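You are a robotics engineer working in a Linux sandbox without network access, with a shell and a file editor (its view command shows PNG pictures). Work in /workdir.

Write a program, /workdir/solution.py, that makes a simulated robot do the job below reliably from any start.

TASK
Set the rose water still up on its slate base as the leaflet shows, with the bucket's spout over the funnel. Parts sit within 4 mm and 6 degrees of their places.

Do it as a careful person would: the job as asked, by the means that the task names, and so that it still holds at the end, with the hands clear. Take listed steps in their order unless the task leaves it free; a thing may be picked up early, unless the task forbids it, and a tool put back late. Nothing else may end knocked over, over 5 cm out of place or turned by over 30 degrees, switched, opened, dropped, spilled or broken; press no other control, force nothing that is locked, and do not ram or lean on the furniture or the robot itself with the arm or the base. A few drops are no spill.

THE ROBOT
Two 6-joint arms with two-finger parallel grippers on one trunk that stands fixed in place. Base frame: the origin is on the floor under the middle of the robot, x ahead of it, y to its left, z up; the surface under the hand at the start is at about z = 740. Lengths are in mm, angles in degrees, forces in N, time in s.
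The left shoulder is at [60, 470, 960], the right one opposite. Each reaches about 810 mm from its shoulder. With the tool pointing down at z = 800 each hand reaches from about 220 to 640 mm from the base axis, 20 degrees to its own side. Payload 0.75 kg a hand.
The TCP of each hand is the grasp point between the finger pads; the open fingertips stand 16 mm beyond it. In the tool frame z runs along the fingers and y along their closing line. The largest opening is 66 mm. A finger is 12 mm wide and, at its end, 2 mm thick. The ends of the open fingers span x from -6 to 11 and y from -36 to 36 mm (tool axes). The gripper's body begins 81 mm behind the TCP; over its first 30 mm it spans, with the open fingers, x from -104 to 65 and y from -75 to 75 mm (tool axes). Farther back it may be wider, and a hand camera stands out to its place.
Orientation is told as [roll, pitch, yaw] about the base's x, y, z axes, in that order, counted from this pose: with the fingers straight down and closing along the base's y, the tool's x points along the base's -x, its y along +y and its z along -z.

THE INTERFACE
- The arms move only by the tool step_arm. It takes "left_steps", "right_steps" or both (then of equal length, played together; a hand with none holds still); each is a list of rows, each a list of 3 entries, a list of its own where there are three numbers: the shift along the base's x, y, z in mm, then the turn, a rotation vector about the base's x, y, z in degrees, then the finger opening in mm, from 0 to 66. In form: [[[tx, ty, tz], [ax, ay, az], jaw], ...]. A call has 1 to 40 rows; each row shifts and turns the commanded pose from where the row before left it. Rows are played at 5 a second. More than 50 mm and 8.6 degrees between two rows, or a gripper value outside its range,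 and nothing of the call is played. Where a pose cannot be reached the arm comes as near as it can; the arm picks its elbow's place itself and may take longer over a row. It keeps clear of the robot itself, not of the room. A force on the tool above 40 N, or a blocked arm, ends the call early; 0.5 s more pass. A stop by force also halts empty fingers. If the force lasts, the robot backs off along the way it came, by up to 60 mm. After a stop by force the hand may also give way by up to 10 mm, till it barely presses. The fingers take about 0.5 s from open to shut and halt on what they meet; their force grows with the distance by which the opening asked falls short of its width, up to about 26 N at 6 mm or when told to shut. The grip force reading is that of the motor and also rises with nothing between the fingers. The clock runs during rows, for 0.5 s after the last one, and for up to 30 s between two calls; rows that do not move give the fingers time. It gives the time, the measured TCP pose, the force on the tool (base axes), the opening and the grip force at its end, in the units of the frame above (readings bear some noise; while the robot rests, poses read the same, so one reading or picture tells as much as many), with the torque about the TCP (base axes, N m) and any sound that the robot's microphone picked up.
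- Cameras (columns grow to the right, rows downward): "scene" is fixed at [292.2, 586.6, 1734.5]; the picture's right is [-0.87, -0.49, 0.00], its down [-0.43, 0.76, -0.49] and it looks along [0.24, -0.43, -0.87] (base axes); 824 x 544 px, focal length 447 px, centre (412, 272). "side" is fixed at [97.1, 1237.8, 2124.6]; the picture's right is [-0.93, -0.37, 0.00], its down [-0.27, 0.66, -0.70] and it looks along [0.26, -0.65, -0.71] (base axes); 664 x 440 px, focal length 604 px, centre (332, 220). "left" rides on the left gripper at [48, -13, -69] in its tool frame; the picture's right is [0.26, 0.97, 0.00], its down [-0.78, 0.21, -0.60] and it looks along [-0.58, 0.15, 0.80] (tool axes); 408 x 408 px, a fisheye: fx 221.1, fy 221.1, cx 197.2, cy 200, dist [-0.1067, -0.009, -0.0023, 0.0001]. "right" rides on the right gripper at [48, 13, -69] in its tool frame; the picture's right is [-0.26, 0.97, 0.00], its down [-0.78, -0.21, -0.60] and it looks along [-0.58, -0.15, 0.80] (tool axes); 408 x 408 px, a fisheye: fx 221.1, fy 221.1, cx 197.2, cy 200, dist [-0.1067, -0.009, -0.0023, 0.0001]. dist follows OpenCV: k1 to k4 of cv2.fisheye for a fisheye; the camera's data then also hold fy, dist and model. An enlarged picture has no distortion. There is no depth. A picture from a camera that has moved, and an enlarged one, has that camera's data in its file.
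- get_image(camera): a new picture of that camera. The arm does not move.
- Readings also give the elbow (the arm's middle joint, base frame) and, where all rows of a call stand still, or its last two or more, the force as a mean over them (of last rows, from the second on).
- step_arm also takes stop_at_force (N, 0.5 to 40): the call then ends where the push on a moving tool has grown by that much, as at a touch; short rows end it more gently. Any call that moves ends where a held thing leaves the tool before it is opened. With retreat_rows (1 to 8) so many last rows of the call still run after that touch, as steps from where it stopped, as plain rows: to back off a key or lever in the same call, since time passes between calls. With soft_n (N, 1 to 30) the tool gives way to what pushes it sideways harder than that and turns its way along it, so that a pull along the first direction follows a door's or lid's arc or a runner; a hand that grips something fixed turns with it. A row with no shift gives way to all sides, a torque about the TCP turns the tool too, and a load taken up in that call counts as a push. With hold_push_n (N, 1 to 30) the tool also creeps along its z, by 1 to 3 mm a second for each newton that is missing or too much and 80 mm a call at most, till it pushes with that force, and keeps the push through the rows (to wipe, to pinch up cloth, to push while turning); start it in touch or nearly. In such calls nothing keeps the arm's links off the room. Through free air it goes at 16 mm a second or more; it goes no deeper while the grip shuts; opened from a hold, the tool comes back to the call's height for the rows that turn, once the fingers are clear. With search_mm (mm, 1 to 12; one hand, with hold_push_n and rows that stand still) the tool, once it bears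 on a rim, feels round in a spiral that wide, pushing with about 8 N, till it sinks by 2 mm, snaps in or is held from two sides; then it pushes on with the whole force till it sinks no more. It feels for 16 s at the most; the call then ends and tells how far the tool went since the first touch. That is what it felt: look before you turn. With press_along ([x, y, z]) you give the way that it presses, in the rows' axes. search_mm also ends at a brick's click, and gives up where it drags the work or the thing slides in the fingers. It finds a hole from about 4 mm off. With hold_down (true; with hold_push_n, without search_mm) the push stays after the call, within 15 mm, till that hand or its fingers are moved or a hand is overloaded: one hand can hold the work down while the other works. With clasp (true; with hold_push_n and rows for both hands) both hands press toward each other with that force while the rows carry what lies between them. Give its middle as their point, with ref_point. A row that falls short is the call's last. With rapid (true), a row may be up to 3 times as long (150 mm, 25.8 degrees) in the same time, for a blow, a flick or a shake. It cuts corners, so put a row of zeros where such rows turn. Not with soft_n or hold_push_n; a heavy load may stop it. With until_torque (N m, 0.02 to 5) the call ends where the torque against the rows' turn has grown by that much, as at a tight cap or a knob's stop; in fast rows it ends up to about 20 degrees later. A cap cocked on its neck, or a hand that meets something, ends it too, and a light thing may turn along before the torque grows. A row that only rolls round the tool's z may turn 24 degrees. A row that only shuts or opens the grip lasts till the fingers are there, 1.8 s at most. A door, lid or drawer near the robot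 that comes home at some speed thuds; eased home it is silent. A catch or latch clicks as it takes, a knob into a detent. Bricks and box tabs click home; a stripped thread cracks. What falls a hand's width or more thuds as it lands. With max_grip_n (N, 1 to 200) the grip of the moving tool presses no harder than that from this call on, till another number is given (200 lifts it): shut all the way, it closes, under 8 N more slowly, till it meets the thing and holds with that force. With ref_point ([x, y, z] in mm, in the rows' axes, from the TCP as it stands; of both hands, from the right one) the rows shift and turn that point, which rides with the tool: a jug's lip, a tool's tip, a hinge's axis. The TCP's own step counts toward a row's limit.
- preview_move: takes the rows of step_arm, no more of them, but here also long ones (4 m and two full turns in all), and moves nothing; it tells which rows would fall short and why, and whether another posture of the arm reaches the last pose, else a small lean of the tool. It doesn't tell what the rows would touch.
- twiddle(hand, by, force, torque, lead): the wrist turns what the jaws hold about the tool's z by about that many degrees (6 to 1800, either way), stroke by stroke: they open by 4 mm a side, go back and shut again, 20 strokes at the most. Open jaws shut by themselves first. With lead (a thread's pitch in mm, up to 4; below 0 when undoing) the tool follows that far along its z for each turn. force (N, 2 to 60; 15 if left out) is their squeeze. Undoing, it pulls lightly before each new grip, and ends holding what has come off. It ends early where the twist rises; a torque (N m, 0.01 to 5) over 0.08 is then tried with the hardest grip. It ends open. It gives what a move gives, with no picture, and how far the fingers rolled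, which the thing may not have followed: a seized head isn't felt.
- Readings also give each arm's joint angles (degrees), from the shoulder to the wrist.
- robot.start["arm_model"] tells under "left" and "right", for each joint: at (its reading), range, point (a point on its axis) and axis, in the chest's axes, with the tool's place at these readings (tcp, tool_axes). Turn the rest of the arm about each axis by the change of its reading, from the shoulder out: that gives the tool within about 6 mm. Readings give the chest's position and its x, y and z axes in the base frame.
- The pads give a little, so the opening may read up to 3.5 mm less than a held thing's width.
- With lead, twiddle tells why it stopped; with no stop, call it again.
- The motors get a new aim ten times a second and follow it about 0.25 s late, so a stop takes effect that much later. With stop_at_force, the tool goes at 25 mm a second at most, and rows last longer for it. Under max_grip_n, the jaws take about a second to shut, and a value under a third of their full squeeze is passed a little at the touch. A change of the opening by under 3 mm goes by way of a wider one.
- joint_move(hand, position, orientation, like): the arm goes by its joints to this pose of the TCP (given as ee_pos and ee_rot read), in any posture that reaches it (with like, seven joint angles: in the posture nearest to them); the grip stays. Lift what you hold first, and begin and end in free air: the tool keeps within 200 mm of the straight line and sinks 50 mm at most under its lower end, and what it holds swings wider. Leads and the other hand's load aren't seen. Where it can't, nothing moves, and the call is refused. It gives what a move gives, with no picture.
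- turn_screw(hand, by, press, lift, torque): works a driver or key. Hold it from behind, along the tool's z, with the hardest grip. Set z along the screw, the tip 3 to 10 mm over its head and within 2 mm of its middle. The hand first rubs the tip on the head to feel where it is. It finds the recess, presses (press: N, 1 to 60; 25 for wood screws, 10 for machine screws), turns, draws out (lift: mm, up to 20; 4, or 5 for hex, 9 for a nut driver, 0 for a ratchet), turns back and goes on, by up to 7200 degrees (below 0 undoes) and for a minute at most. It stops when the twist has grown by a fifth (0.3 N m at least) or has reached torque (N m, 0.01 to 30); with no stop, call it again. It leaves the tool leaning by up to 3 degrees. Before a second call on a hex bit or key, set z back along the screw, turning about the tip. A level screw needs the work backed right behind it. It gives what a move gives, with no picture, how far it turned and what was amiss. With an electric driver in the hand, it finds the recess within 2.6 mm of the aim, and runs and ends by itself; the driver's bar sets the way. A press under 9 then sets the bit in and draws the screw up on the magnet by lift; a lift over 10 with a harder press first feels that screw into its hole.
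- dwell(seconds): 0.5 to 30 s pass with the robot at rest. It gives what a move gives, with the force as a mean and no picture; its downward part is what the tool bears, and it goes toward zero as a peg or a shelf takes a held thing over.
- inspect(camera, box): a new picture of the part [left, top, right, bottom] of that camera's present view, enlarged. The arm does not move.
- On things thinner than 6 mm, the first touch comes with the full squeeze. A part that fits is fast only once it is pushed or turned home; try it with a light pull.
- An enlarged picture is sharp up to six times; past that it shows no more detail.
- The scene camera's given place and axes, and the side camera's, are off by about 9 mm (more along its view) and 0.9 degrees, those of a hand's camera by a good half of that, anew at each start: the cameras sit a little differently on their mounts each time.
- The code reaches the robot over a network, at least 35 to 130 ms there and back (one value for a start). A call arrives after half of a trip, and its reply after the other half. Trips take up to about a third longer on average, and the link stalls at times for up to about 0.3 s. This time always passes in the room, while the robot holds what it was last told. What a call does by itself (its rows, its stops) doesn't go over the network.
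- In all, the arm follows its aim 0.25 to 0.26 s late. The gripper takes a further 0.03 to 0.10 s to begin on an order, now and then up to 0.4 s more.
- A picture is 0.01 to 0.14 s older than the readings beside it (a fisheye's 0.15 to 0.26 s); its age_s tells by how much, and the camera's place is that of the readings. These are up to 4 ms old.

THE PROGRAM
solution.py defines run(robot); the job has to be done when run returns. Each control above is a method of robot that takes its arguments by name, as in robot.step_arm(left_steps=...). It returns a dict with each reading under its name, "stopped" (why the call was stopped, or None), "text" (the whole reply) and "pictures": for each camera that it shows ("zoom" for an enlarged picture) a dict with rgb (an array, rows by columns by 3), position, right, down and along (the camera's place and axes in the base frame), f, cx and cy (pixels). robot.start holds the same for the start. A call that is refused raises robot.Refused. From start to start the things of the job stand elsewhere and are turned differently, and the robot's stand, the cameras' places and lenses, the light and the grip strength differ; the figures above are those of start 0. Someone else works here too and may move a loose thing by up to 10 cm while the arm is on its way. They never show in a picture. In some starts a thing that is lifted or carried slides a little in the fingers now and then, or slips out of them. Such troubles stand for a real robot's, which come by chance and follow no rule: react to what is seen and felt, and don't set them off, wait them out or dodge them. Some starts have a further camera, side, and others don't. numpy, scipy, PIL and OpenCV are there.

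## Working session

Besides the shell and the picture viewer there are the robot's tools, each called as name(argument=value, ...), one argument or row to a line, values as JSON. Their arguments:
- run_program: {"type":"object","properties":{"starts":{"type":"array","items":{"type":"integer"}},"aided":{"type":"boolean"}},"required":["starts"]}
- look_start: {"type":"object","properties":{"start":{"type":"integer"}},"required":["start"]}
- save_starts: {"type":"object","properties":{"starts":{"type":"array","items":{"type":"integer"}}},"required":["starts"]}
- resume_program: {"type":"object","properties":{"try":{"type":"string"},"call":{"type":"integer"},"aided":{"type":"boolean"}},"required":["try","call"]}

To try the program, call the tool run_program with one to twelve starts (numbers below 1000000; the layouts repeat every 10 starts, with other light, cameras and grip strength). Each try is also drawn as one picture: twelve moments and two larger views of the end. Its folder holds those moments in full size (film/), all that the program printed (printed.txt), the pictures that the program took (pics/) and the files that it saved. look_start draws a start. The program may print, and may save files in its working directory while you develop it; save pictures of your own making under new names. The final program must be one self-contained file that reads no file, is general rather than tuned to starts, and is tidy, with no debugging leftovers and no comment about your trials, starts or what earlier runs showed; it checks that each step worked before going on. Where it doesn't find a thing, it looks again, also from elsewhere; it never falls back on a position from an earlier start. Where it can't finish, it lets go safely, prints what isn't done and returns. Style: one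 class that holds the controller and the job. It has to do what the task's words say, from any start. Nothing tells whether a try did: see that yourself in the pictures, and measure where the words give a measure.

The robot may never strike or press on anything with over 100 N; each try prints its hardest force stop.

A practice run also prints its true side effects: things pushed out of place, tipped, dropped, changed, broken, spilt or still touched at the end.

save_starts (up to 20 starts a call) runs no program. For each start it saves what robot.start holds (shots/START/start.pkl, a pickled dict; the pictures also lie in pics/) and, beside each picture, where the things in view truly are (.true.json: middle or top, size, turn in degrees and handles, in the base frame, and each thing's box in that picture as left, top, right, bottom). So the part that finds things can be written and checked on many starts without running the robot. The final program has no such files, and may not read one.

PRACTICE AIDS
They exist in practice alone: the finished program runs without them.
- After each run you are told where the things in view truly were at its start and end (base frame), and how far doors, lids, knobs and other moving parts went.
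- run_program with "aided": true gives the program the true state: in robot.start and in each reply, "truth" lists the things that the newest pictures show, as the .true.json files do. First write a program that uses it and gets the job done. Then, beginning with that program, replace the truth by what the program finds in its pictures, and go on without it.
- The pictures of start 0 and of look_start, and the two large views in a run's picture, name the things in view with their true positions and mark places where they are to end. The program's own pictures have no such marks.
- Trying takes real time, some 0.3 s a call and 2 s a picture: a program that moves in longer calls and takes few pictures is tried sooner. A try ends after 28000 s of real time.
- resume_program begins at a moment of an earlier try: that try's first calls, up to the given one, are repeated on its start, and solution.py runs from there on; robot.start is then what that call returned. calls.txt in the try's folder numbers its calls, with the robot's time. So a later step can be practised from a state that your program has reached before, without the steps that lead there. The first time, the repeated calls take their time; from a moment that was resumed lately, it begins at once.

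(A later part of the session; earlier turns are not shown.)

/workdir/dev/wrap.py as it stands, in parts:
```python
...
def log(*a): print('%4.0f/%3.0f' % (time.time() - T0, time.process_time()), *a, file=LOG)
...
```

```bash
cd /workdir; cat src/e_scene.py
```

```text
# ----------------------------------------------------------------------- scene

AREA = np.array([(260, -700), (880, 700)])
GOOD_FIT, GOOD_FIND, SURE_FIND, GOOD_HUE = .33, .5, .68, .085
MOUNTING = spread((8, 8, 14), 1)


def on_table(places, margin):
    return np.all((places[:, :2] > AREA[0] + margin) & (places[:, :2] < AREA[1]), 1)


def behind_balls(eye, covers, points):
    """Which points the balls that cover some arms hide from the eye."""
    centres, radii = np.concatenate([c[0] for c, _ in covers]) - eye, .9 * np.concatenate([r for _, r in covers])
    along = unit(points - eye) @ centres.T
    return np.any((np.sum(centres ** 2, 1) - along ** 2 < radii ** 2) & (along > 0)
                  & (along < norm(points - eye)[:, None]), 1)


class Scene:
    """All that is believed about cameras, arms and things, and how pictures change it.

    `misses` tells for each camera how often it has lately failed to see things that ought to stay put.
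    """

    def __init__(self, start):
        self.belief, self.lenses = Filter(), start["pictures"]
        self.arms = [Arm(self.belief, name, start) for name in ("left", "right")]
        self.fixed = [name for name in ("scene", "side") if name in self.lenses]
        self.cameras = {name: Node(self.belief, None, camera_pose(self.lenses[name]), MOUNTING) for name in self.fixed}
        self.cameras.update({arm.name: arm.camera for arm in self.arms})
        self.things = {kind.name: Thing(self.belief, kind) for kind in list_kinds()}
        self.parts = [thing for thing in self.things.values() if thing.kind.on]
        self.misses = Counter()

    def known(self, but=()):
        return [thing for thing in self.things.values() if thing.known and thing not in but]

    def other(self, arm):
        return self.arms[arm is self.arms[0]]

    def supports(self, thing):
        return [self.things[name] for name in thing.kind.on]

    def parts_after(self, thing):
        return self.parts[self.parts.index(thing) + 1:]

    @contextmanager
    def foreseen(self, thing, moves):
        """For a while, has the scene as it will be when a thing's turn comes, with some parts moved to other poses."""
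        present = [(part.parent, part.local, part.known) for part in self.parts]
        for part in self.parts:
            if part in moves or thing in self.parts_after(part) and not part.seated:
                part.parent, part.local, part.known = None, moves.get(part, self.seat(part)), True
        yield
        for part, state in zip(self.parts, present):
            part.parent, part.local, part.known = state

    def ground(self, points, but=()):
        """The height of the table, board or slate under each point."""
        heights = np.full(len(points), TABLE)
        for thing in self.known([*self.parts, *but]):
            heights[thing.covers(points)] = TABLE + thing.shape.solids[0].grid[..., 2].max()
        return heights

    def remoteness(self, places):
        """How far places are from the nearer shoulder, as seen from above."""
        return np.min([norm((places - arm.shoulder[:3, 3])[..., :2]) for arm in self.arms], 0)

    def out_of_the_way(self, places):
        """Which places on the table lie under or behind the leaflet, or too far from both shoulders."""
        leaflet = self.things["leaflet"]
        x, y, _ = apply(inverse(leaflet.pose), places).T
        return (self.remoteness(places) > 820) | (leaflet.known & (np.abs(x) < leaflet.shape.half[0]) & (y > 5))

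    def topmost(self, thing):
        """The last of the parts that are piled on a thing, or the thing itself if it is free to be lifted."""
        sweep = np.vstack([apply(shift(EZ * height) @ thing.pose, thing.kind.skin) for height in range(4, 40, 4)])
        for part in [part for part in self.parts_after(thing) if part.known]:
            points = apply(part.pose, part.kind.skin)
            if np.all(points[:, 2] > self.ground(points) + 6):
                if np.any(part.shape.distance(apply(inverse(part.pose), sweep)) < 0):
                    return self.topmost(part)
        return thing

    def sockets(self, thing):
        """Where the feet of a thing belong."""
        return np.array([apply(self.things[name].pose, np.array(point)) for name, point in thing.kind.on.items()])

    def seat(self, thing):
        """Where a thing belongs: upright, and along the slate or from one of its sockets to the other."""
        sockets = self.sockets(thing)
        x, y, _ = sockets[1] - sockets[0] if len(sockets) > 1 else self.things["slate"].pose[:3, 0]
        return frame(turn(EZ * np.arctan2(y, x)), sockets.mean(0))

    @staticmethod
    def offset(thing, goal):
        """How far the feet of a thing are beside and above the goal, and by what angle it is turned from it."""
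        kind, pose = thing.kind, thing.pose
        goal = max(goal @ kind.turns, key=lambda turned: turned[:3, 0] @ pose[:3, 0])
        miss = apply(pose, kind.feet) - apply(goal, kind.feet)
        angles = angle_between(pose[:3, :3].T, goal[:3, :3].T)
        return norm(miss[:, :2]).max(), miss[:, 2].max(), angles.max() if kind.keyed else angles[2]

    def is_home(self, thing):
        """Whether a thing is believed to sit in its socket, with a margin to what the job allows."""
        aside, height, lean = self.offset(thing, self.seat(thing))
        return aside < 3 and -5 < height < 3.5 and lean < 4.5 * DEG

    def is_sunk(self, thing):
        """Whether a loose part is believed so deep in the ground that something else must have been taken for it."""
        points = apply(thing.pose, thing.kind.core.point[::9])
        return thing in self.parts and thing.parent is None and points[:, 2].min() < self.ground(points).min() - 13

    def doubt(self, thing, node, point):
        """The standard error of a point of a thing as seen from another frame, in its worst direction."""
        rows = (thing.jacobian(point) - node.jacobian(point))[:3]
        return np.sqrt(np.linalg.eigvalsh(rows @ self.belief.covariance @ rows.T)[-1])

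    def note_resting(self, thing):
        """Takes in that a loose thing touches the flat under it, and stands upright if it nearly does."""
        def touching():
            points = apply(thing.pose, thing.shape.point[::3])
            gaps = points[:, 2] - self.ground(points)
            return thing.jacobian(points[np.argmin(gaps)])[2:3], -gaps.min(keepdims=True), np.array([[.8 ** 2]])

        def standing():
            return thing.jacobian(thing.centre)[3:5], cross(thing.pose[:3, 2], EZ)[:2], np.eye(2) * (.8 * DEG) ** 2

        if thing.kind.broad_footed and norm(standing()[1]) < 6 * DEG and self.belief.surprise(*standing()) < 12:
            self.belief.update(standing)
        if abs(touching()[1][0]) < 4.5:
            self.belief.update(touching)

    def note_pinched(self, thing, arm):
        """Takes in that the fingers have shut on a thing: they hold it midway, square to their closing line."""
        def measure():
            site, tool = thing.pose @ arm.grip.site, arm.tool.pose
            closing, rows = tool[:3, 1], thing.jacobian(site[:3, 3]) - arm.tool.jacobian(site[:3, 3])
            return (np.array([closing @ rows[:3], cross(site[:3, 2], closing) @ rows[3:]]),
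                    -np.array([site[:3, 3] - tool[:3, 3], site[:3, 2]]) @ closing, np.diag([.5, 1.5 * DEG]) ** 2)
        axes = both(arm.tool.pose[:3, :3])
        thing.hand_to(arm.tool, axes @ spread((1.5, 5, 1.5), 5) @ axes.T)
        self.belief.update(measure)

    def note_seated(self, thing):
        """Takes in that a thing stands upright in its socket."""
        support = self.supports(thing)[0]

        def measure():
            socket, pose = self.sockets(thing)[0], thing.pose
            foot, own = apply(pose, thing.kind.feet), thing.jacobian(socket)
            return (np.vstack([(own - support.jacobian(socket))[:3], own[3:5]]),
                    np.r_[socket - foot[np.argmin(norm(foot - socket))], cross(pose[:3, 2], EZ)[:2]],
                    spread((.8, .8, .5), .5)[:5, :5])
        thing.hand_to(support, spread(.01, .01))
        self.belief.update(measure)
        thing.seated = True

    def window(self, name, points, margin):
        """The part of a camera's picture that shows the points with a margin in mm, or None."""
        lens, points = self.lenses[name], apply(inverse(self.cameras[name].pose), points)
        size, middle = np.array(lens["rgb"].shape[1::-1]), np.array([lens["cx"], lens["cy"]])
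        scale, widest = 1 / np.maximum(points[:, 2], 1), np.inf
        if lens.get("model") == "fisheye":
            angles = np.r_[angle_between(points, EZ).clip(0, 70 * DEG), 60 * DEG]
            radii = angles * np.polyval(np.r_[lens["dist"][::-1], 1], angles ** 2)
            scale, widest = radii[:-1] / (norm(points[:, :2]) + 1e-9), radii[-1] * lens["f"]
        pixels = lens["f"] * points[:, :2] * scale[:, None]
        keep = np.all((pixels > -middle) & (pixels < size - middle), 1)
        keep &= (norm(pixels) < .95 * widest) & (points[:, 2] > 20)
        if not keep.any():
            return None
        pixels, pad = pixels[keep], margin * lens["f"] / norm(points[keep])[:, None]
        low, high = (pixels - pad).min(0), (pixels + pad).max(0)
        half = np.clip(high - low, size / 6, size) / 2
        corners = np.clip((low + high) / 2, half - middle, size - middle - half) + np.outer([-1, 1], half)
        farthest = np.abs(corners).max(0)
        farthest *= min(1, widest / norm(farthest))
        corners = np.clip(corners, -farthest, farthest) + middle
        return corners.round().astype(int).ravel().tolist() if np.all(corners[1] - corners[0] > 20) else None

    def in_sight(self, name, thing):
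        """The points of a thing that nothing else hides from a camera."""
        camera, points = self.cameras[name], apply(thing.pose, thing.kind.skin)
        return points[~self.screen(camera.pose[:3, 3], [thing], self.carrier(camera))(points)]

    def carrier(self, camera):
        """The arm that a camera rides on, or None."""
        return next((arm for arm in self.arms if arm.camera is camera), None)

    def screen(self, eye, but=(), behind=None, arms=None):
        """A test for which points are hidden from an eye, which may ride `behind` the fingers of an arm.

        A point that is believed under the ground counts as seen where its ray meets the ground.
        """
        bodies = [(thing.shape, inverse(thing.pose), -.3 if thing.parent is None else .3) for thing in self.known(but)]
        if behind:
            bodies.append((finger_shape(round(behind.opening)), inverse(behind.tool.pose), 1))
        covers = [arm.balls(arm.joints[None], round(arm.opening)) for arm in arms or self.arms if arm is not behind]

        def hidden(points):
            rays, found = unit(points - eye), behind_balls(eye, covers, points)
            sunk = np.maximum(self.ground(points, but) - points[:, 2], 0)
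            points = points - rays * (sunk / np.maximum(-rays[:, 2], .2))[:, None]
            for shape, into, margin in bodies:
                middle = shape.centre - apply(into, eye)
                if np.any(norm(cross(rays @ into[:3, :3].T, middle)) < shape.radius):
                    found[~found] = shape.hides(apply(into, points[~found]), apply(into, eye), margin)
            return found
        return hidden

    def screen_of(self, picture, thing):
        """The same for a picture, with points in its camera's frame."""
        pose = picture.camera.pose
        hidden = self.screen(pose[:3, 3], [thing], self.carrier(picture.camera))
        return lambda points: hidden(apply(pose, points))

    def relative(self, node, shape, camera):
        """A node's pose in a camera's frame, and how the filter's errors move it there."""
        view, pivot = inverse(camera.pose), apply(node.pose, shape.centre)
        return view @ node.pose, both(view[:3, :3]) @ (node.jacobian(pivot) - camera.jacobian(pivot))

    def measurement(self, node, shape, camera, fit, floor):
        """The fit as the filter takes it in; `floor` is what it cannot know, however clear the edges."""
        values, axes = np.linalg.eigh(fit.information + 1e-6 * np.eye(6))
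        root = np.sqrt(values)[:, None] * axes.T

        def measure():
            pose, jacobian = self.relative(node, shape, camera)
            twist = twist_between(pose, fit.pose, apply(pose, shape.centre))
            miss = root @ twist + axes.T @ fit.pull / np.sqrt(values)
            return root @ jacobian, miss, np.eye(6) + root @ floor @ root.T
        return measure

    def take_in(self, thing, picture, fit):
        """Corrects the beliefs by a fit. One that they cannot explain is dropped, or if clear, the thing has moved."""
        kind, centre = thing.kind, apply(fit.pose, thing.shape.centre)
        rough = np.hypot(kind.rough, .6 * centre[2] / picture.f) * (1 + 10 * max(0, .58 - fit.quality))
        floor = spread(rough, max(1.5 * rough / kind.shape.radius / DEG, .08))
        floor[:3, :3] += np.outer(centre, centre) * (rough / kind.shape.radius) ** 2
        if kind.detail or not kind.fold:
            shown = detail_seen(picture, kind, fit.pose, self.screen_of(picture, thing)) if kind.detail else 0
            floor[3:, 3:] += np.outer(fit.pose[:3, 2], fit.pose[:3, 2]) * (.1 * DEG / max(shown, 2e-4)) ** 2
        surprise = self.belief.surprise(*self.measurement(thing, thing.shape, picture.camera, fit, floor)())
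        if surprise > 25:
            if min(fit.quality + .1, fit.share) < (.7 if thing.seated or not kind.on else .55):
                return False
            thing.loosen(spread(6, 5) if kind.on else spread((10, 10, .1), (.02, .02, 3)))
        elif surprise > 9:
            floor *= (surprise / 9) ** 2
        self.belief.update(self.measurement(thing, thing.shape, picture.camera, fit, floor))
        if kind.on and thing.parent is None:
            self.note_resting(thing)
        return True

    def track(self, picture, thing, slack=2.0, bar=GOOD_FIT):
        """Looks for a thing about where it is believed: True if seen, False if not, None if that cannot be told."""
        guess, jacobian = self.relative(thing, thing.shape, picture.camera)
        radius = thing.shape.radius
        least, small = min(.14, 10 / radius), radius * picture.f < 18 * apply(guess, thing.shape.centre)[2]
        if small or picture.shows(apply(guess, thing.kind.skin)).mean() < least:
            return None
        leeway = 1.5 * jacobian @ self.belief.covariance @ jacobian.T + spread(slack, min(slack, 100 * slack / radius))
        fit = fit_near(picture, thing.shape, guess, leeway, self.screen_of(picture, thing))
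        seen = fit.share > least and fit.quality > bar + .25 * max(0, .6 - fit.share)
        seen = seen and self.take_in(thing, picture, fit) and not self.is_sunk(thing)
        if fit.share > .4 and (thing.seated or thing.name == "slate"):
            self.misses[picture.camera] += .25 * ((not seen) - self.misses[picture.camera])
        if not seen:
            return False if fit.share > .6 else None
        thing.evidence[picture.camera] = max(thing.evidence[picture.camera], fit.quality)
        if thing.kind.detail:
            self.check_turn(picture, thing, fit.pose)
        if thing.kind.flip is not None and thing.parent is None and picture.camera.parent and fit.share > .7:
            self.check_ends(picture, thing, fit)
        return True

    def check_turn(self, picture, thing, pose):
        """Turns a thing about its axis if its detail is seen elsewhere than it is believed."""
        hidden, spins = self.screen_of(picture, thing), turns_about_z(np.arange(0, 360, 3))
        if detail_seen(picture, thing.kind, pose, hidden) > .1:
            thing.turn_seen = True
        else:
            scores = [detail_seen(picture, thing.kind, turned, hidden) for turned in pose @ spins]
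            if max(scores) > .16:
                thing.put(thing.pose @ spins[np.argmax(scores)], spread(2, 3), picture.camera, thing.parent)

    def check_ends(self, picture, thing, fit):
        """Turns a thing end for end if it fits clearly better so."""
        other = fit_near(picture, thing.shape, fit.pose @ thing.kind.flip, spread(2, 2), self.screen_of(picture, thing))
        if other.quality > max(fit.quality + .08, GOOD_FIND):
            thing.put(picture.camera.pose @ other.pose, spread(2, 2), picture.camera)

    def find_fingers(self, picture, arm):
        """Learns from the edges of its own fingers where a hand's camera sits."""
        shape = finger_shape(round(arm.opening))
        guess, jacobian = self.relative(arm.tool, shape, arm.camera)
        back = inverse(guess)
        fit = fit_near(picture, shape, guess, jacobian @ self.belief.covariance @ jacobian.T + spread(.3, .1),
                       lambda points: apply(back, points)[:, 2] < -22, 4)
        if fit.quality > GOOD_FIT:
            self.belief.update(self.measurement(arm.tool, shape, arm.camera, fit, spread(.5, .5)))
        return fit.quality > GOOD_FIT

    def explain(self, picture):
        """Takes the edges of all that is known out of the picture, so that searches see only the rest."""
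        mask = np.zeros(picture.rgb.shape[:2], "u1")
        for thing in [thing for thing in self.known() if thing not in picture.explained]:
            pose = inverse(picture.camera.pose) @ thing.pose
            picture.explained.add(thing)
            if picture.shows(apply(pose, thing.kind.skin)).any():
                fit = Fit(picture, thing.shape, pose, spread(3, 1), lambda points: points[:, 2] < 0, pose)
                pose = fit.pose if fit.quality > GOOD_FIT else pose
                for pixel in np.clip(Outline(picture, thing.shape, pose, None, 900).pixels, -99, 9999).astype(int):
                    cv2.circle(mask, pixel.tolist(), 2, 1, -1)
                for solid in thing.shape.solids:
                    if solid.grid[..., 2].max() > (0 if thing.kind.on else 50) and not isinstance(solid, Tube):
                        corners = np.clip(picture.pixels(apply(pose, solid.grid)), -9999, 9999)
                        cv2.fillConvexPoly(mask, cv2.convexHull(corners.reshape(-1, 2).astype("i4")), 1)
        if mask.any():
            picture.erase(mask > 0)

    def peaks(self, picture, thing, level):
        """The poses in a picture's patch of table that best meet a thing's edges, in sight and of about its hue."""
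        kind, view, hidden = thing.kind, inverse(picture.camera.pose), self.screen_of(picture, thing)
        (x, y), (deep, wide) = picture.patch
        step = 3 if kind.on else 9
        places = grid_of(np.arange(x - deep, x + deep, step), np.arange(y - wide, y + wide, step), TABLE)
        places, rests = places[on_table(places, 0 if kind.on else 60)], kind.rests(level)
        places[:, 2] = self.ground(places) if kind.on else TABLE
        middles = apply(view, places + EZ * apply(rests[0], kind.core.centre)[2])
        keep = picture.shows(middles) & ~(self.out_of_the_way(places) & bool(kind.on))
        keep &= sum(norm((places - denied)[:, :2]) < 70 for denied in thing.denials) < 2 + bool(picture.camera.parent)
        if kind.on and keep.any():
            keep[keep] = picture.busy(middles[keep], kind.core.radius)
        if not keep.any():
            return
        places = places[keep]
        scores, best = scan(picture, kind.core, rests, places)
        for _ in range(10):
            peak = np.argmax(scores)
            rest = shift(places[peak]) @ rests[best[peak]]
            if scores[peak] < .14:
                return
            if hidden(apply(view @ rest, kind.skin[::1 + len(kind.skin) // 100])).mean() < .65:
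                if picture.colour_miss(kind.core, view @ rest, hidden) < 2 * GOOD_HUE:
                    yield scores[peak], rest, picture
            scores[norm(places - places[peak]) < .4 * kind.core.radius] = -1

    def candidates(self, pictures, thing, level):
        """Fits of a thing at rest anywhere in the pictures, with what each is worth."""
        kind = thing.kind
        peaks = [peak for picture in pictures for peak in islice(self.peaks(picture, thing, level), 4)]
        peaks.sort(key=lambda peak: -peak[0])
        thing.hints += [rest[:3, 3] for score, rest, _ in peaks[:1] if score > .3]
        for score, rest, picture in peaks[:4]:
            view, hidden, detail = inverse(picture.camera.pose), self.screen_of(picture, thing), 0
            if score < .65 * peaks[0][0]:
                return
            leeway = spread((3, 3, 5), 8) if kind.on else spread((8, 8, .2), (.05, .05, 3))
            doubt = picture.camera.jacobian(rest[:3, 3])[2:5]
            leeway[2:5, 2:5] += doubt @ self.belief.covariance @ doubt.T
            axes = both(view[:3, :3])
            fit = fit_near(picture, kind.core, view @ rest, axes @ leeway @ axes.T, hidden, 1)
            if fit.quality > GOOD_FIT and fit.share > .45 and fit.pose[:3, 2] @ (view @ rest)[:3, 2] > np.cos(32 * DEG):
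                if kind.core is not kind.shape:
                    detail, spin = best_spin(picture, kind, fit.pose)
                    rest, fit.pose = rest @ spin, fit.pose @ spin
                miss = picture.colour_miss(kind.shape, fit.pose, hidden)
                if miss < GOOD_HUE + .3 * max(0, fit.quality - .55):
                    worth = (fit.quality - .2 - miss + 2 * detail) * np.sqrt(fit.share * min(kind.shape.radius, 50))
                    yield worth, thing, picture, rest, fit

    def discover(self, pictures, things, level, bar):
        """Finds things in the pictures and gives each in turn; the clearest come first and keep others off.

        A thing that covers few pixels cannot fit sharply, so less is asked of it.
        """
        things = [thing for thing in things if not thing.known and thing.kind.rests(level)]
        for picture in pictures if things else ():
            self.explain(picture)
        found = [one for thing in things for one in self.candidates(pictures, thing, level)]
        for _, thing, picture, rest, fit in sorted(found, key=lambda one: -one[0]):
            pose = picture.camera.pose @ fit.pose
            least = bar - .01 * max(0, 26 - thing.shape.radius * picture.f / fit.pose[2, 3])
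            if thing.known or fit.quality < least or self.clashes(thing, pose):
                continue
            fit = Fit(picture, thing.shape, fit.pose, spread(2, 2), self.screen_of(picture, thing), fit.pose)
            if fit.quality < .8 * least or fit.share < .4:
                continue
            if thing.kind.on:
                points = apply(pose, thing.kind.skin)
                thing.put(shift(EZ * np.max(self.ground(points) - points[:, 2])) @ pose, spread((40, 40, 5), 15))
            else:
                thing.put(rest, spread((60, 60, .2), (.04, .04, 20)))
            thing.known = self.take_in(thing, picture, fit)
            if thing.known:
                yield thing

    def clashes(self, thing, pose):
        """Whether the thing at this pose would stand in another one."""
        points = apply(pose, thing.kind.skin)
        for other in self.known([thing]):
            if thing.kind.on and other.kind.on:
                mine = np.mean(other.shape.distance(apply(inverse(other.pose), points)) < 3)
                theirs = np.mean(thing.shape.distance(apply(inverse(pose) @ other.pose, other.kind.skin)) < 3)
                if max(mine, theirs) > .3:
                    return True
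            elif not thing.kind.on and not other.kind.on:
                if other.covers(.6 * points + .4 * apply(pose, thing.shape.centre)).any():
                    return True
        return False
```

```bash
cd /workdir; cat src/d_vision.py
```

```text
# ---------------------------------------------------------------------- vision
# Poses in this section are in the camera's frame; twists are in its axes, about the shape's centre.

BINS = 8


class Picture:
    """An undistorted picture, the camera node that took it, and the patch of table to search in it."""

    def __init__(self, data, camera, patch=None):
        self.camera, self.patch = camera, patch
        self.f, self.middle = data["f"], np.array([data["cx"], data["cy"]])
        self.rgb = np.ascontiguousarray(data["rgb"])
        self.size = np.array(self.rgb.shape[1::-1])
        colours = self.rgb.astype("f4")
        grey = colours.mean(2, keepdims=True)
        self.tones = cv2.GaussianBlur(np.concatenate([grey, 1.7 * (colours - grey)], 2), (0, 0), .6)
        self.made, self.explained = {}, set()

    def pixels(self, points):
        return self.f * points[..., :2] / np.maximum(points[..., 2:], 1) + self.middle

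    def shows(self, points, margin=3):
        pixels = self.pixels(points)
        return np.all((pixels > margin) & (pixels < self.size - margin), -1) & (points[..., 2] > 20)

    @cached_property
    def edges(self):
        """For each of BINS directions, how clearly each pixel lies on an edge across it, from 0 to 127."""
        smooth = cv2.GaussianBlur(self.tones, (0, 0), .7)
        dx, dy = (cv2.Sobel(smooth, -1, *order, scale=1 / 8) for order in ((1, 0), (0, 1)))
        light = (smooth[..., 0] + 12) ** -2
        xx, xy, yy = (np.einsum("ijk,ijk->ij", a, b) * light for a, b in ((dx, dx), (dx, dy), (dy, dy)))
        power = xx + yy
        gain = 127 / .4 / (power + max(.015 ** 2, 9 * float(np.median(power[::4, ::4]))))
        return [(np.maximum((xx - yy) * cos + 2 * xy * sin - .6 * power, 0) * gain).astype("u1")
                for cos, sin in np.transpose(circle(BINS)).tolist()]

    def erase(self, mask):
        """Leaves the edges under the mask out of all later searches."""
        self.edges, self.made = [edge * ~mask for edge in self.edges], {}

    def edge_maps(self, blur):
        """For each direction, stacked, how near an edge across it is, less what is usual around."""
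        if blur not in self.made:
            maps = []
            for edge in self.edges:
                near = cv2.GaussianBlur(cv2.dilate(edge, np.ones((blur + 1, blur + 1))), (0, 0), .7 * blur)
                usual = cv2.blur(near, (8 * blur + 9,) * 2)
                maps.append(np.pad(cv2.addWeighted(near, 1, usual, -.7, 0, dtype=cv2.CV_8S), 1))
            self.made[blur] = np.vstack(maps)
        return self.made[blur]

    def agreement(self, x, y, normals, blur):
        """For each column of pixel places, how well edges with these normals, one to a row, are met there."""
        (height, width), maps = self.rgb.shape[:2], self.edge_maps(blur)
        bins = (np.round(np.arctan2(normals[:, 1], normals[:, 0]) / np.pi * BINS) % BINS).astype("i4")
        index = (np.clip(y, -1, height) + 1).astype("i4") * (width + 2) + (np.clip(x, -1, width) + 1).astype("i4")
        return maps.take(index + bins[:, None] * (height + 2) * (width + 2)).sum(0, "i4") / (127 * len(x))

    def busy(self, points, radius):
        """Whether there are edges enough around each point for a thing of this radius."""
        reach = radius * self.f / np.median(points[:, 2])
        total = cv2.boxFilter((np.max(self.edges, 0) > 50).astype("f4"), -1, (int(2 * reach) + 1,) * 2, normalize=False)
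        x, y = np.clip(self.pixels(points), 0, self.size - 1).astype(int).T
        return total[y, x] > 8 * reach

    def crossings(self, pixels, normals, reach):
        """Along each normal, the offsets at which an edge crosses it squarely, and how clear each is."""
        offsets = np.arange(-np.ceil(reach) - 1, np.ceil(reach) + 1.1, .5)
        line, along = pixels[:, None] + offsets[:, None] * normals[:, None] - .5, normals[:, None, ::-1] * [1, -1]
        strips = [cv2.remap(self.tones, (line + side * along).astype("f4"), None, cv2.INTER_LINEAR,
                            borderMode=cv2.BORDER_REPLICATE) for side in (-1.5, 0, 1.5)]
        mean = sum(strips) / 3
        slope, skewed = norm(mean[:, 2:] - mean[:, :-2]), norm(strips[2] - strips[0])[:, 2:-2] / 3
        before, here, after = slope[:, :-2], slope[:, 1:-1], slope[:, 2:]
        between = np.clip(.25 * (after - before) / (2 * here - after - before + 1e-6), -.3, .3)
        contrast = here / (mean[:, 2:-2, 0] + 12)
        clear = (here >= after) & (here > before)
        clear = clear * contrast ** 2 / (contrast ** 2 + .035 ** 2) * np.exp(-.5 * (skewed / (.35 * here + .3)) ** 2)
        best = np.argsort(-clear, 1)[:, :6]
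        return np.take_along_axis(offsets[2:-2] + between, best, 1), np.take_along_axis(clear, best, 1)

    def colour_miss(self, shape, pose, hidden):
        """How far the hues at the shape's place are from its own; nothing very dark passes for a colour."""
        eye, misses, dark = inverse(pose)[:3, 3], [0.0], .6 * np.median(self.rgb[::16, ::16])
        for colour, points, normals in shape.patches:
            points = points[np.sum(unit(eye - points) * normals, 1) > .25]
            points = apply(pose, points[~shape.hides(points, eye, -.3)])
            points = points[self.shows(points) & ~hidden(points)]
            if len(points) >= 8:
                seen = self.rgb[tuple(self.pixels(points).astype(int).T[::-1])].astype(float)
                seen += np.maximum(dark * (colour[0] > GREY[0]) - seen.max(1, keepdims=True), 6)
                hue, own = np.median(seen / seen.sum(1, keepdims=True), 0) - 1 / 3, colour - 1 / 3
                misses.append(norm(hue - own * np.clip(hue @ own / (own @ own), .75, 1.45)))
        return max(misses)


class Outline:
    """The edges that a shape at some pose draws in a picture."""

    def __init__(self, picture, shape, pose, hidden, count):
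        index, outer, share = shape.contour(inverse(pose)[:3, 3], count,
                                            hidden and (lambda points: picture.shows(apply(pose, points))))
        points, pieces = apply(pose, shape.point[index]), shape.piece[index] @ pose[:3, :3].T
        keep = ~hidden(points) if hidden and len(points) else np.ones(len(points), bool)
        self.share, self.centre = share * keep.sum() / max(len(keep), 1), apply(pose, shape.centre)
        self.points, self.outer, self.pixels = points[keep], outer[keep], picture.pixels(points[keep])
        self.normals = unit(picture.pixels(self.points + .1 * pieces[keep]) - self.pixels)[:, ::-1] * [1, -1]
        self.scale = picture.f / self.points[:, 2]

    def motion(self, directions):
        """Pixels that each edge moves along its direction for each unit of a twist."""
        depth = -np.sum(directions * self.points[:, :2], 1) / self.points[:, 2]
        pull = np.c_[directions, depth] * self.scale[:, None]
        return np.c_[pull, cross(self.points - self.centre, pull)]


class Fit:
    """A shape's pose as one picture shows it, with how sure and how good that is."""

    def __init__(self, picture, shape, guess, covariance, hidden, pose):
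        self.quality = self.share = 0.0
        pivot, stiffness = apply(guess, shape.centre), np.linalg.inv(covariance)
        for widths in ((2.5, 2.5, 2, 2, 1.5, 1.5), (1.5, 1.5, 1.2, 1, 1, 1), (1, .8, .7, .7, .7, .7)):
            outline = Outline(picture, shape, pose, hidden, 170)
            if len(outline.points) < 12:
                return
            offsets, clear = picture.crossings(outline.pixels, outline.normals, 3 * widths[0] + 4)
            rows, twist = outline.motion(outline.normals), np.zeros(6)
            gone = lever(apply(pose, shape.centre) - pivot) @ twist_between(guess, pose, pivot)
            trust = np.where(outline.outer, 1, .6) / (.3 ** 2 + (.15 * outline.scale) ** 2)
            trust *= 40 * np.sqrt(outline.share) / len(trust)
            for width in widths:
                width = np.hypot(width, .15 * outline.scale)[:, None]
                misses = offsets - (rows @ twist)[:, None]
                chances = clear * np.exp(-.5 * (misses / width) ** 2)
                met = chances.sum(1)
                weighted = rows.T * trust * met / (met + .15)
                self.information = weighted @ rows
                self.pull = weighted @ (np.sum(chances * misses, 1) / (met + 1e-9))
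                step = np.linalg.solve(self.information + stiffness, self.pull - stiffness @ (gone + twist))
                twist, self.pull = twist + step, self.pull - self.information @ step
            pose = nudge(pose, twist, outline.centre)
        misses = (offsets - (rows @ twist)[:, None]) / (1.2 * width)
        found = [np.max(clear * np.exp(-.5 * (misses - aside) ** 2), 1).mean() for aside in (0, -5, -3.5, 3.5, 5)]
        self.quality = (found[0] - np.mean(found[1:])) / (1 - np.mean(found[1:])) / shape.clarity
        self.pose, self.share = pose, outline.share


def fit_near(picture, shape, guess, covariance, hidden, tries=2):
    """The best fit of the shape among the poses that the covariance allows around the guess."""
    outline = Outline(picture, shape, guess, hidden, 60)
    poses, chance = [guess], np.random.default_rng(0)
    if len(outline.points) >= 12:
        root = np.linalg.cholesky(covariance)
        across, down = ((outline.motion(0 * outline.normals + axis) @ root).astype("f4") for axis in np.eye(2))
        sway = np.sqrt(np.mean(np.sum(across ** 2 + down ** 2, 1)) / 2)
        if sway > 1.5:
            blur = 2 if sway < 25 else 4
            x, y = outline.pixels.T[..., None].astype("f4")
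            sideways = (outline.motion(outline.normals) @ root).astype("f4")
            values, axes = np.linalg.eigh(sideways.T @ sideways / len(x))
            draws = 1.2 * chance.standard_normal((int(np.clip(12 * sway ** 2, 400, 6000)), 6), "f4")
            for stride in (4, 3, 2, 1.5, 1, 0):
                scores = picture.agreement(x + across @ draws.T, y + down @ draws.T, outline.normals, blur)
                draws, best = draws[np.argsort(.004 * np.sum(draws ** 2, 1) - scores)[:500]], []
                while len(draws) and len(best) < 12:
                    best.append(draws[0])
                    draws = draws[((draws - draws[0]) @ axes) ** 2 @ values > blur ** 2]
                jitter = axes * np.minimum(.3 * stride * blur / np.sqrt(np.abs(values) + 1e-9), .2 * stride)
                draws = np.vstack([best, np.repeat(best, 50, 0)
                                   + chance.standard_normal((50 * len(best), 6), "f4") @ jitter.T]).astype("f4")
            poses = [nudge(guess, root @ draw, outline.centre) for draw in best[:tries]] + poses * int(sway < 4)
    return max((Fit(picture, shape, guess, covariance, hidden, pose) for pose in poses), key=lambda fit: fit.quality)


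def detail_seen(picture, kind, pose, hidden):
    """How much of a thing's detail, such as a spout, is seen at a pose, less how much of it is missed."""
    back = inverse(pose)
    outline = Outline(picture, kind.detail, pose,
                      lambda points: kind.core.hides(apply(back, points), back[:3, 3], -.3), 30)
    if len(outline.points) < 4:
        return 0
    scale = outline.scale.mean()
    width, size = np.hypot(1, .8 * scale), norm(np.ptp(outline.pixels, axis=0)) / scale / (2 * kind.detail.radius)
    offsets, clear = picture.crossings(outline.pixels, outline.normals, 2.5 * width)
    met = np.max(clear * np.exp(-.5 * (offsets / width) ** 2), 1)
    return size * outline.share * np.mean((met - .35) * ~hidden(outline.points))


def best_spin(picture, kind, pose):
    """The turn about its own axis at which a thing's edges beyond its core are best met, and how well."""
    spins, scores = turns_about_z(np.arange(0, 360 / kind.fold, 180 if kind.core_fold else 6)), []
    for spin in spins:
        outline = Outline(picture, kind.shape, pose @ spin, None, 100)
        off = kind.core.distance(apply(inverse(pose @ spin), outline.points)) > 1
        x, y = outline.pixels[off].T[..., None]
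        scores.append(off.mean() * picture.agreement(x, y, outline.normals[off], 2)[0] if off.any() else 0)
    return max(scores), spins[np.argmax(scores)]


def scan(picture, shape, rests, places):
    """Slides the shape over the places (x, y, z) in each rest pose; gives each place's best score and pose."""
    eye, view = picture.camera.pose[:3, 3], inverse(picture.camera.pose)
    scores, best = np.full(len(places), -1.0), np.zeros(len(places), int)
    sights = unit(places - eye)[:, :2]
    cells = np.floor((sights - sights.min(0)) / .3) @ [1, 100]
    blur, count = (2, 30) if shape.radius < 100 else (4, 50)
    for cell in np.unique(cells):
        group = np.flatnonzero(cells == cell)
        middle = places[group].mean(0)
        steps = (places[group] - middle) @ view[:3, :3].T
        steps = np.c_[steps[:, :2] * picture.f + steps[:, 2:] * picture.middle, steps[:, 2]].T.astype("f4", "C")
        for number, rest in enumerate(rests):
            facing = unit(eye - places[group]) @ rest[:3, :3] @ shape.front >= .25 * norm(shape.front)
            if not facing.any():
                continue
            outline = Outline(picture, shape, view @ shift(middle) @ rest, None, count)
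            points = (np.c_[outline.pixels, np.ones(len(outline.pixels))] * outline.points[:, 2:]).T.astype("f4")
            for first in range(0, len(group), 2000):
                x, y, z = steps[:, None, first:first + 2000] + points[..., None]
                score, some = picture.agreement(x / z, y / z, outline.normals, blur), group[first:first + 2000]
                better = (score > scores[some]) & facing[first:first + 2000]
                scores[some[better]], best[some[better]] = score[better], number
    return scores, best
```

```bash
cd /workdir; cat src/c_estimate.py | sed -n 95,190p; for r in 032_start191 032_start196; do echo == $r; sed -n 1,135p runs/$r/log.txt | grep -n "sieve\|basket\|CHECK\|PICK" | sed -E 's/^([0-9]+: *[0-9]+\/ *[0-9]+ +[0-9a-z_>]+).*(\| sieve[^|]*).*(\| basket[^|]*).*/\1 \2 \3/' | cut -c1-190; done
```

```text
        return self.shape.solids[0].distance(x, y, np.ones_like(x)) < 0

    def put(self, pose, covariance, beside=None, parent=None):
        """Believes the thing at the pose, with the errors of the node `beside` and more of its own."""
        self.parent, self.known, self.turn_seen = parent, True, False
        self.local = inverse(parent.pose) @ pose if parent else pose
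        centre = self.centre
        rows, back = self.inherited(centre), np.linalg.inv(self.own(centre))
        rows = (beside.jacobian(centre) if beside else 0) - rows
        self.belief.redefine(self.slot, back @ rows, back @ covariance @ back.T)

    def confirm(self, there):
        """Takes in whether a close look has left the thing where it was believed."""
        self.denials += [] if there else [self.centre]
        self.known = bool(there)

    def hand_to(self, parent, covariance):
        """Leaves the thing where it is and lets it ride with another parent, or with none."""
        pose, centre = self.pose, self.centre
        rows, back = self.jacobian(centre), np.linalg.inv(self.own(centre))
        self.parent, self.local = parent, inverse(parent.pose) @ pose if parent else pose
        self.belief.redefine(self.slot, back @ (rows - self.inherited(centre)), back @ covariance @ back.T)

    def loosen(self, covariance):
        self.hand_to(self.parent, covariance)


# ------------------------------------------------------------------------ arms
# Joints: waist, shoulder, elbow, forearm roll, wrist pitch, wrist roll, in radians.

DOWN = np.diag([-1.0, 1, -1])
UPPER_ARM, FOREARM, HAND = np.array([60.0, 0, 300]), 300.0, 199.7
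LOWEST = np.array([-120, -60, 20, -168, 6, -170]) * DEG
HIGHEST = np.array([120, 70.5, 165, 168, 120, 170]) * DEG
MIDDLE = np.array([0, 10, 90, 0, 60, 0]) * DEG
OPEN, FINGER_BALLS, ARM_BALLS = 66.0, 54, 11


def links(joints):
    """Elbows, wrists and tool poses for rows of joint angles, in the shoulder's frame."""
    upper = about("ZY", joints[:, :2])
    fore = about("ZY", np.c_[joints[:, 0], joints[:, 1] + joints[:, 2]])
    hand = fore @ about("ZYZ", joints[:, 3:])
    elbow = upper @ UPPER_ARM
    wrist = elbow + FOREARM * fore[:, :, 2]
    return elbow, wrist, frames(hand, wrist + HAND * hand[:, :, 2])


def joints_for(tools):
    """Joint angles with elbow and wrist bent forward; out of reach, the elbow reads below its range."""
    wrist = tools[:, :3, 3] - HAND * tools[:, :3, 2]
    waist, out, upper = np.arctan2(wrist[:, 1], wrist[:, 0]), norm(wrist[:, :2]), norm(UPPER_ARM)
    bend = np.arccos(np.clip((norm(wrist) ** 2 - upper ** 2 - FOREARM ** 2) / (2 * upper * FOREARM), -1, 1))
    lean = np.arctan2(out, wrist[:, 2]) - np.arctan2(FOREARM * np.sin(bend), upper + FOREARM * np.cos(bend))
    crook = np.arctan2(UPPER_ARM[0], UPPER_ARM[2])
    w = about("ZY", np.c_[waist, lean + bend]).transpose(0, 2, 1) @ tools[:, :3, :3]
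    return np.c_[waist, lean - crook, bend + crook, np.arctan2(w[:, 1, 2], w[:, 0, 2]),
                 np.arccos(np.clip(w[:, 2, 2], -1, 1)), np.arctan2(w[:, 2, 1], -w[:, 2, 0])]


def in_range(joints, margin=0.0):
    return np.all((joints > LOWEST + margin) & (joints < HIGHEST - margin), axis=-1)


@lru_cache(8)
def finger_shape(opening):
    """The two fingers in the tool's frame."""
    gap = opening / 2 - .17
    cuts = ((16, -1.54, 8.3, 0, 1.5), (-30, -18.96, 17.29, 4.82, 22.05), (-62, -32, 30, 6, 24))
    loops = np.array([[(a, gap + c, z), (b, gap + c, z), (b, gap + d, z), (a, gap + d, z)] for z, a, b, c, d in cuts])
    return Shape([Block(loops[k:k + 2] * [1, side, 1]) for k in (0, 1) for side in (1, -1)])


@lru_cache(16)
def hand_balls(opening, side):
    """Balls (x, y, z, radius) in the tool's frame: FINGER_BALLS over the fingers, then those over the rest."""
    cuts = ((14.8, -2, 8.6, 1.2, 1.2), (10, -4, 9.6, 2.4, 1.9), (4, -6, 10.8, 4.2, 2.9), (-4, -9, 12.2, 6.4, 4.3),
            (-14, -13, 14.2, 9.2, 6), (-26, -17.5, 16.6, 12.6, 8.2), (-41, -23, 22, 14.5, 9.5),
            (-57, -29, 30, 16, 11), (-70, -22, 22, 17, 12))
    fingers = [(x, sign * (opening / 2 + y), z, r) for z, low, high, y, r in cuts
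               for x in np.linspace(low + r, high - r, 3) for sign in (1, -1)]
    rail = [(x, y, -90, 20) for x in (-9, 9) for y in range(-60, 61, 20)]
    housing = [(-80, y, -121, 32) for y in (-16, 16)] + [(-45, 0, -128, 22)]
    lens = [(55, -15 * side, -84, 17), (32, -10 * side, -88, 12)]
    return np.array(fingers + rail + housing + lens + [(0, 0, -122, 38), (0, 0, -152, 42), (0, 0, -190, 48)])


class Arm(Node):
    """One arm: what its motors read and were told, and where that truly puts its hand.

    It is `adrift` while the aim that its motors hold is not known.
    """

    wander = spread(.6, .13)

    def __init__(self, belief, name, reply):
== 032_start191
29:  55/  9   0019_scene  | basket + q0.58 s1.00 x13 d0.3
30:  55/  9 >> found basket L0 [445.5 237.2 778.3] tilt 1 q0.68 -> True 0.58
35:  59/ 10   0022_scene  | sieve - q0.29 s1.00
36:  59/ 10 >> found sieve L0 [679.1 346.3 759.7] tilt 18 q0.47 -> False 0.47
39:  63/ 11   0024_scene  | sieve - q0.32 s1.00
40:  63/ 11 >> found sieve L0 [679.3 346.1 759.6] tilt 18 q0.48 -> False 0.48
45:  74/ 13   0027_scene  | sieve + q0.52 s1.00 x6 d2.0
46:  74/ 13 >> found sieve L1 [631.4  50.2 755.7] tilt 116 q0.58 -> True 0.52
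49:  78/ 14   0029_side  | slate + q0.72 s1.00 x4 d0.2 | boiler  + q0.82 s0.77 x1 d0.2 | cooler  + q0.63 s0.62 x2 d0.4 | pot + q0.75 s1.00 x1 d0.2 | basket + q0.43 s1.00 x15 d0.3
51:  81/ 14   0030_side  | slate + q0.75 s1.00 x0 d0.1 | boiler  + q0.94 s0.39 x0 d0.1 | cooler  + q0.71 s0.58 x0 d0.1 | leaflet + q0.82 s0.75 x1 d0.5 | burner + q0.56 s1.00 x1 d0.1 | sieve 
58:  89/ 15   0037_right  | slate + q0.73 s0.79 x1 d0.7 | boiler  + q0.83 s0.14 x13 d0.1 | cooler  + q0.50 s0.22 x3 d0.5 | leaflet + q0.77 s0.26 x2 d0.6 | burner + q0.69 s0.87 x2 d0.1 | siev
62:  93/ 15   0040_right  | slate + q0.75 s1.00 x2 d0.7 | cooler  + q0.78 s0.09 x11 d0.1 | leaflet + q0.91 s0.20 x0 d0.2 | burner + q0.68 s1.00 x1 d0.1 | sieve - q0.23 s1.00
67:  96/ 16   0044_left  | slate + q0.75 s0.50 x4 d1.3 | boiler  + q0.94 s0.44 x3 d0.7 | cooler  ? q0.00 s0.00 | leaflet + q0.61 s0.59 x1 d0.4 | basket - q0.84 s1.00 x75 d17.8 | dome + q0.52
70:  99/ 16   0048_left  | slate + q0.79 s1.00 x4 d0.6 | boiler  + q0.94 s0.10 x0 d0.1 | cooler  + q0.86 s0.16 x11 d0.1 | leaflet + q0.93 s0.20 x1 d0.4 | burner + q0.61 s1.00 x1 d0.1 | sieve
73: 102/ 16   0051_left  | slate + q0.81 s0.97 x2 d0.1 | boiler  + q0.94 s0.15 x0 d0.1 | cooler  + q0.70 s0.41 x2 d0.1 | leaflet + q0.93 s0.16 x4 d0.4 | burner ? q0.00 s0.00 | sieve + q0.62 
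90: 110/ 17 sieve [ 176.6 -178.4   -9.6] tilt 130/0
92: 110/ 17 basket [-168.3  168.2   -7.4] tilt 1/0
101: 110/ 17 >> CHECKPOINT burner call 60
102: 111/ 17   0061_scene  | stand + q0.53 s1.00 x0 d0.0 | column + q0.57 s1.00 x5 d0.5 | basket - q0.69 s1.00 x7 d2.6 | dome + q0.71 s1.00 x0 d0.1
103: 112/ 17   0062_scene  | basket - q0.61 s1.00 x21 d0.9
104: 112/ 17   0063_side  | basket - q0.52 s1.00 x27 d2.4
108: 117/ 18   0067_scene  | basket + q0.56 s1.00 x12 d0.4
109: 117/ 18 >> found basket L0 [447.7 236.8 778.3] tilt 1 q0.67 -> True 0.56
111: 122/ 20 >> PICK burner right width 38 tilt 30 cost 2.4 at [505.8  13.9 752. ] q [ 43.9  59.1  54.5  19.7  39.5 -37.4]
== 032_start196
25:  44/ 11   0017_scene  | basket + q0.76 s1.00 x6 d0.8
26:  44/ 11 >> found basket L0 [300.4 492.6 770.9] tilt 6 q0.82 -> True 0.76
39:  54/ 12   0024_scene  | sieve + q0.63 s1.00 x24 d0.5
40:  54/ 12 >> found sieve L0 [331.6 332.7 762.8] tilt 1 q0.65 -> True 0.63
80: 107/ 19   0053_left  | sieve + q0.57 s1.00 x52 d14.7 | boiler  ? q0.35 s0.13
89: 107/ 19 sieve [  25.8 -146.6   19.7] tilt 2/0
91: 107/ 19 basket [-25.4 148.8  -7.8] tilt 4/0
100: 107/ 19 >> CHECKPOINT burner call 56
101: 109/ 19   0057_scene | sieve + q0.65 s1.00 x8 d6.4  | basket + q0.80 s1.00 x3 d0.2 
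104: 115/ 23 >> PICK burner left width 38 tilt 15 cost 0.0 at [558.7 208.1 761.1] q [-27.5  45.   77.8  -0.7  41.7  -4.4]
127: 134/ 24 >> CHECKPOINT burner2 call 79
128: 136/ 24   0080_scene | sieve + q0.63 s1.00 x2 d0.2  | basket + q0.79 s1.00 x2 d0.1 
131: 136/ 24 >> PICK burner right width 38 tilt 45 cost 2.4 at [411.8  61.  752.2] q [ 65.9  55.6  68.7 -57.1  39.8  91.3]
```

```bash
cd /workdir; cat dev/pm.py; for r in 032_start191 032_start196; do echo == $r; python - <<E
import re
for l in open('runs/$r/log.txt').readlines()[:330]:
    m=re.findall(r'\| ((?:sieve|basket)[^|\n]*)',l)
    if m: print(l.split('|')[0].split()[-1], m)
E
done | cut -c1-140 | head -90; python dev/pm.py 032_start191:19 032_start191:27 032_start191:44 032_start196:17 032_start196:24 032_start196:53
```

```text
# pm.py RUN:n ... -> montage of overlays
import sys,glob,cv2,numpy as np
ims=[]
for a in sys.argv[1:]:
    run,n=a.split(':'); f=glob.glob(f'/workdir/runs/{run}/ov/{int(n):04d}_*')[0]
    im=cv2.imread(f); k=480/max(im.shape[:2]); im=cv2.resize(im,None,fx=k,fy=k); c=np.zeros((480,480,3),'u1'); c[:im.shape[0],:im.shape[1]]=im[:480,:480]
    cv2.putText(c,a[9:],(5,22),0,.7,(0,255,255),2); ims.append(c)
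while len(ims)%4: ims.append(ims[0]*0)
cv2.imwrite('/workdir/view/a.png',np.vstack([np.hstack(ims[i:i+4]) for i in range(0,len(ims),4)]))
== 032_start191
0019_scene ['basket + q0.58 s1.00 x13 d0.3']
0022_scene ['sieve - q0.29 s1.00']
0024_scene ['sieve - q0.32 s1.00']
0027_scene ['sieve + q0.52 s1.00 x6 d2.0']
0029_side ['basket + q0.43 s1.00 x15 d0.3']
0030_side ['sieve + q0.48 s1.00 x18 d0.2']
0037_right ['sieve - q0.04 s1.00 ']
0040_right ['sieve - q0.23 s1.00']
0044_left ['basket - q0.84 s1.00 x75 d17.8 ']
0048_left ['sieve + q0.58 s1.00 x23 d0.3 ']
0051_left ['sieve + q0.62 s1.00 x108 d6.6 ']
0061_scene ['basket - q0.69 s1.00 x7 d2.6 ']
0062_scene ['basket - q0.61 s1.00 x21 d0.9']
0063_side ['basket - q0.52 s1.00 x27 d2.4']
0067_scene ['basket + q0.56 s1.00 x12 d0.4']
0090_scene ['sieve + q0.57 s1.00 x21 d0.7 ', 'basket + q0.62 s1.00 x8 d0.0 ']
0110_scene ['basket + q0.63 s1.00 x3 d0.1 ']
0139_scene ['sieve + q0.49 s1.00 x17 d0.6 ', 'basket + q0.59 s1.00 x13 d0.2 ']
0162_scene ['sieve + q0.56 s1.00 x16 d0.8 ', 'basket + q0.59 s1.00 x12 d0.0 ']
0191_scene ['sieve + q0.59 s1.00 x16 d0.9 ', 'basket + q0.62 s1.00 x9 d0.2 ']
0195_left ['sieve - q0.16 s1.00']
0207_scene ['basket + q0.57 s1.00 x6 d0.2 ']
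0209_scene ['sieve ? q0.10 s0.46']
0210_side ['sieve ? q0.24 s0.51']
0211_scene ['sieve - q0.30 s1.00']
0212_side ['sieve - q0.14 s1.00']
0213_scene ['basket + q0.62 s1.00 x4 d0.0']
0214_scene ['sieve + q0.53 s1.00 x1 d0.3']
0217_left ['sieve + q0.34 s1.00 x5 d0.3']
0220_left ['sieve - q0.37 s1.00']
== 032_start196
0017_scene ['basket + q0.76 s1.00 x6 d0.8']
0024_scene ['sieve + q0.63 s1.00 x24 d0.5']
0053_left ['sieve + q0.57 s1.00 x52 d14.7 ']
0057_scene ['sieve + q0.65 s1.00 x8 d6.4 ', 'basket + q0.80 s1.00 x3 d0.2 ']
0080_scene ['sieve + q0.63 s1.00 x2 d0.2 ', 'basket + q0.79 s1.00 x2 d0.1 ']
0105_scene ['sieve + q0.66 s1.00 x1 d0.2 ', 'basket + q0.76 s1.00 x3 d0.2 ']
0131_scene ['sieve + q0.68 s1.00 x4 d0.2 ', 'basket + q0.76 s1.00 x3 d0.1 ']
0155_scene ['sieve + q0.67 s1.00 x2 d0.1 ', 'basket + q0.73 s1.00 x3 d0.1 ']
0182_scene ['sieve + q0.67 s1.00 x1 d0.1 ', 'basket + q0.79 s1.00 x2 d0.1 ']
0202_scene ['sieve + q0.68 s1.00 x2 d0.1 ', 'basket + q0.83 s1.00 x3 d0.1 ']
```

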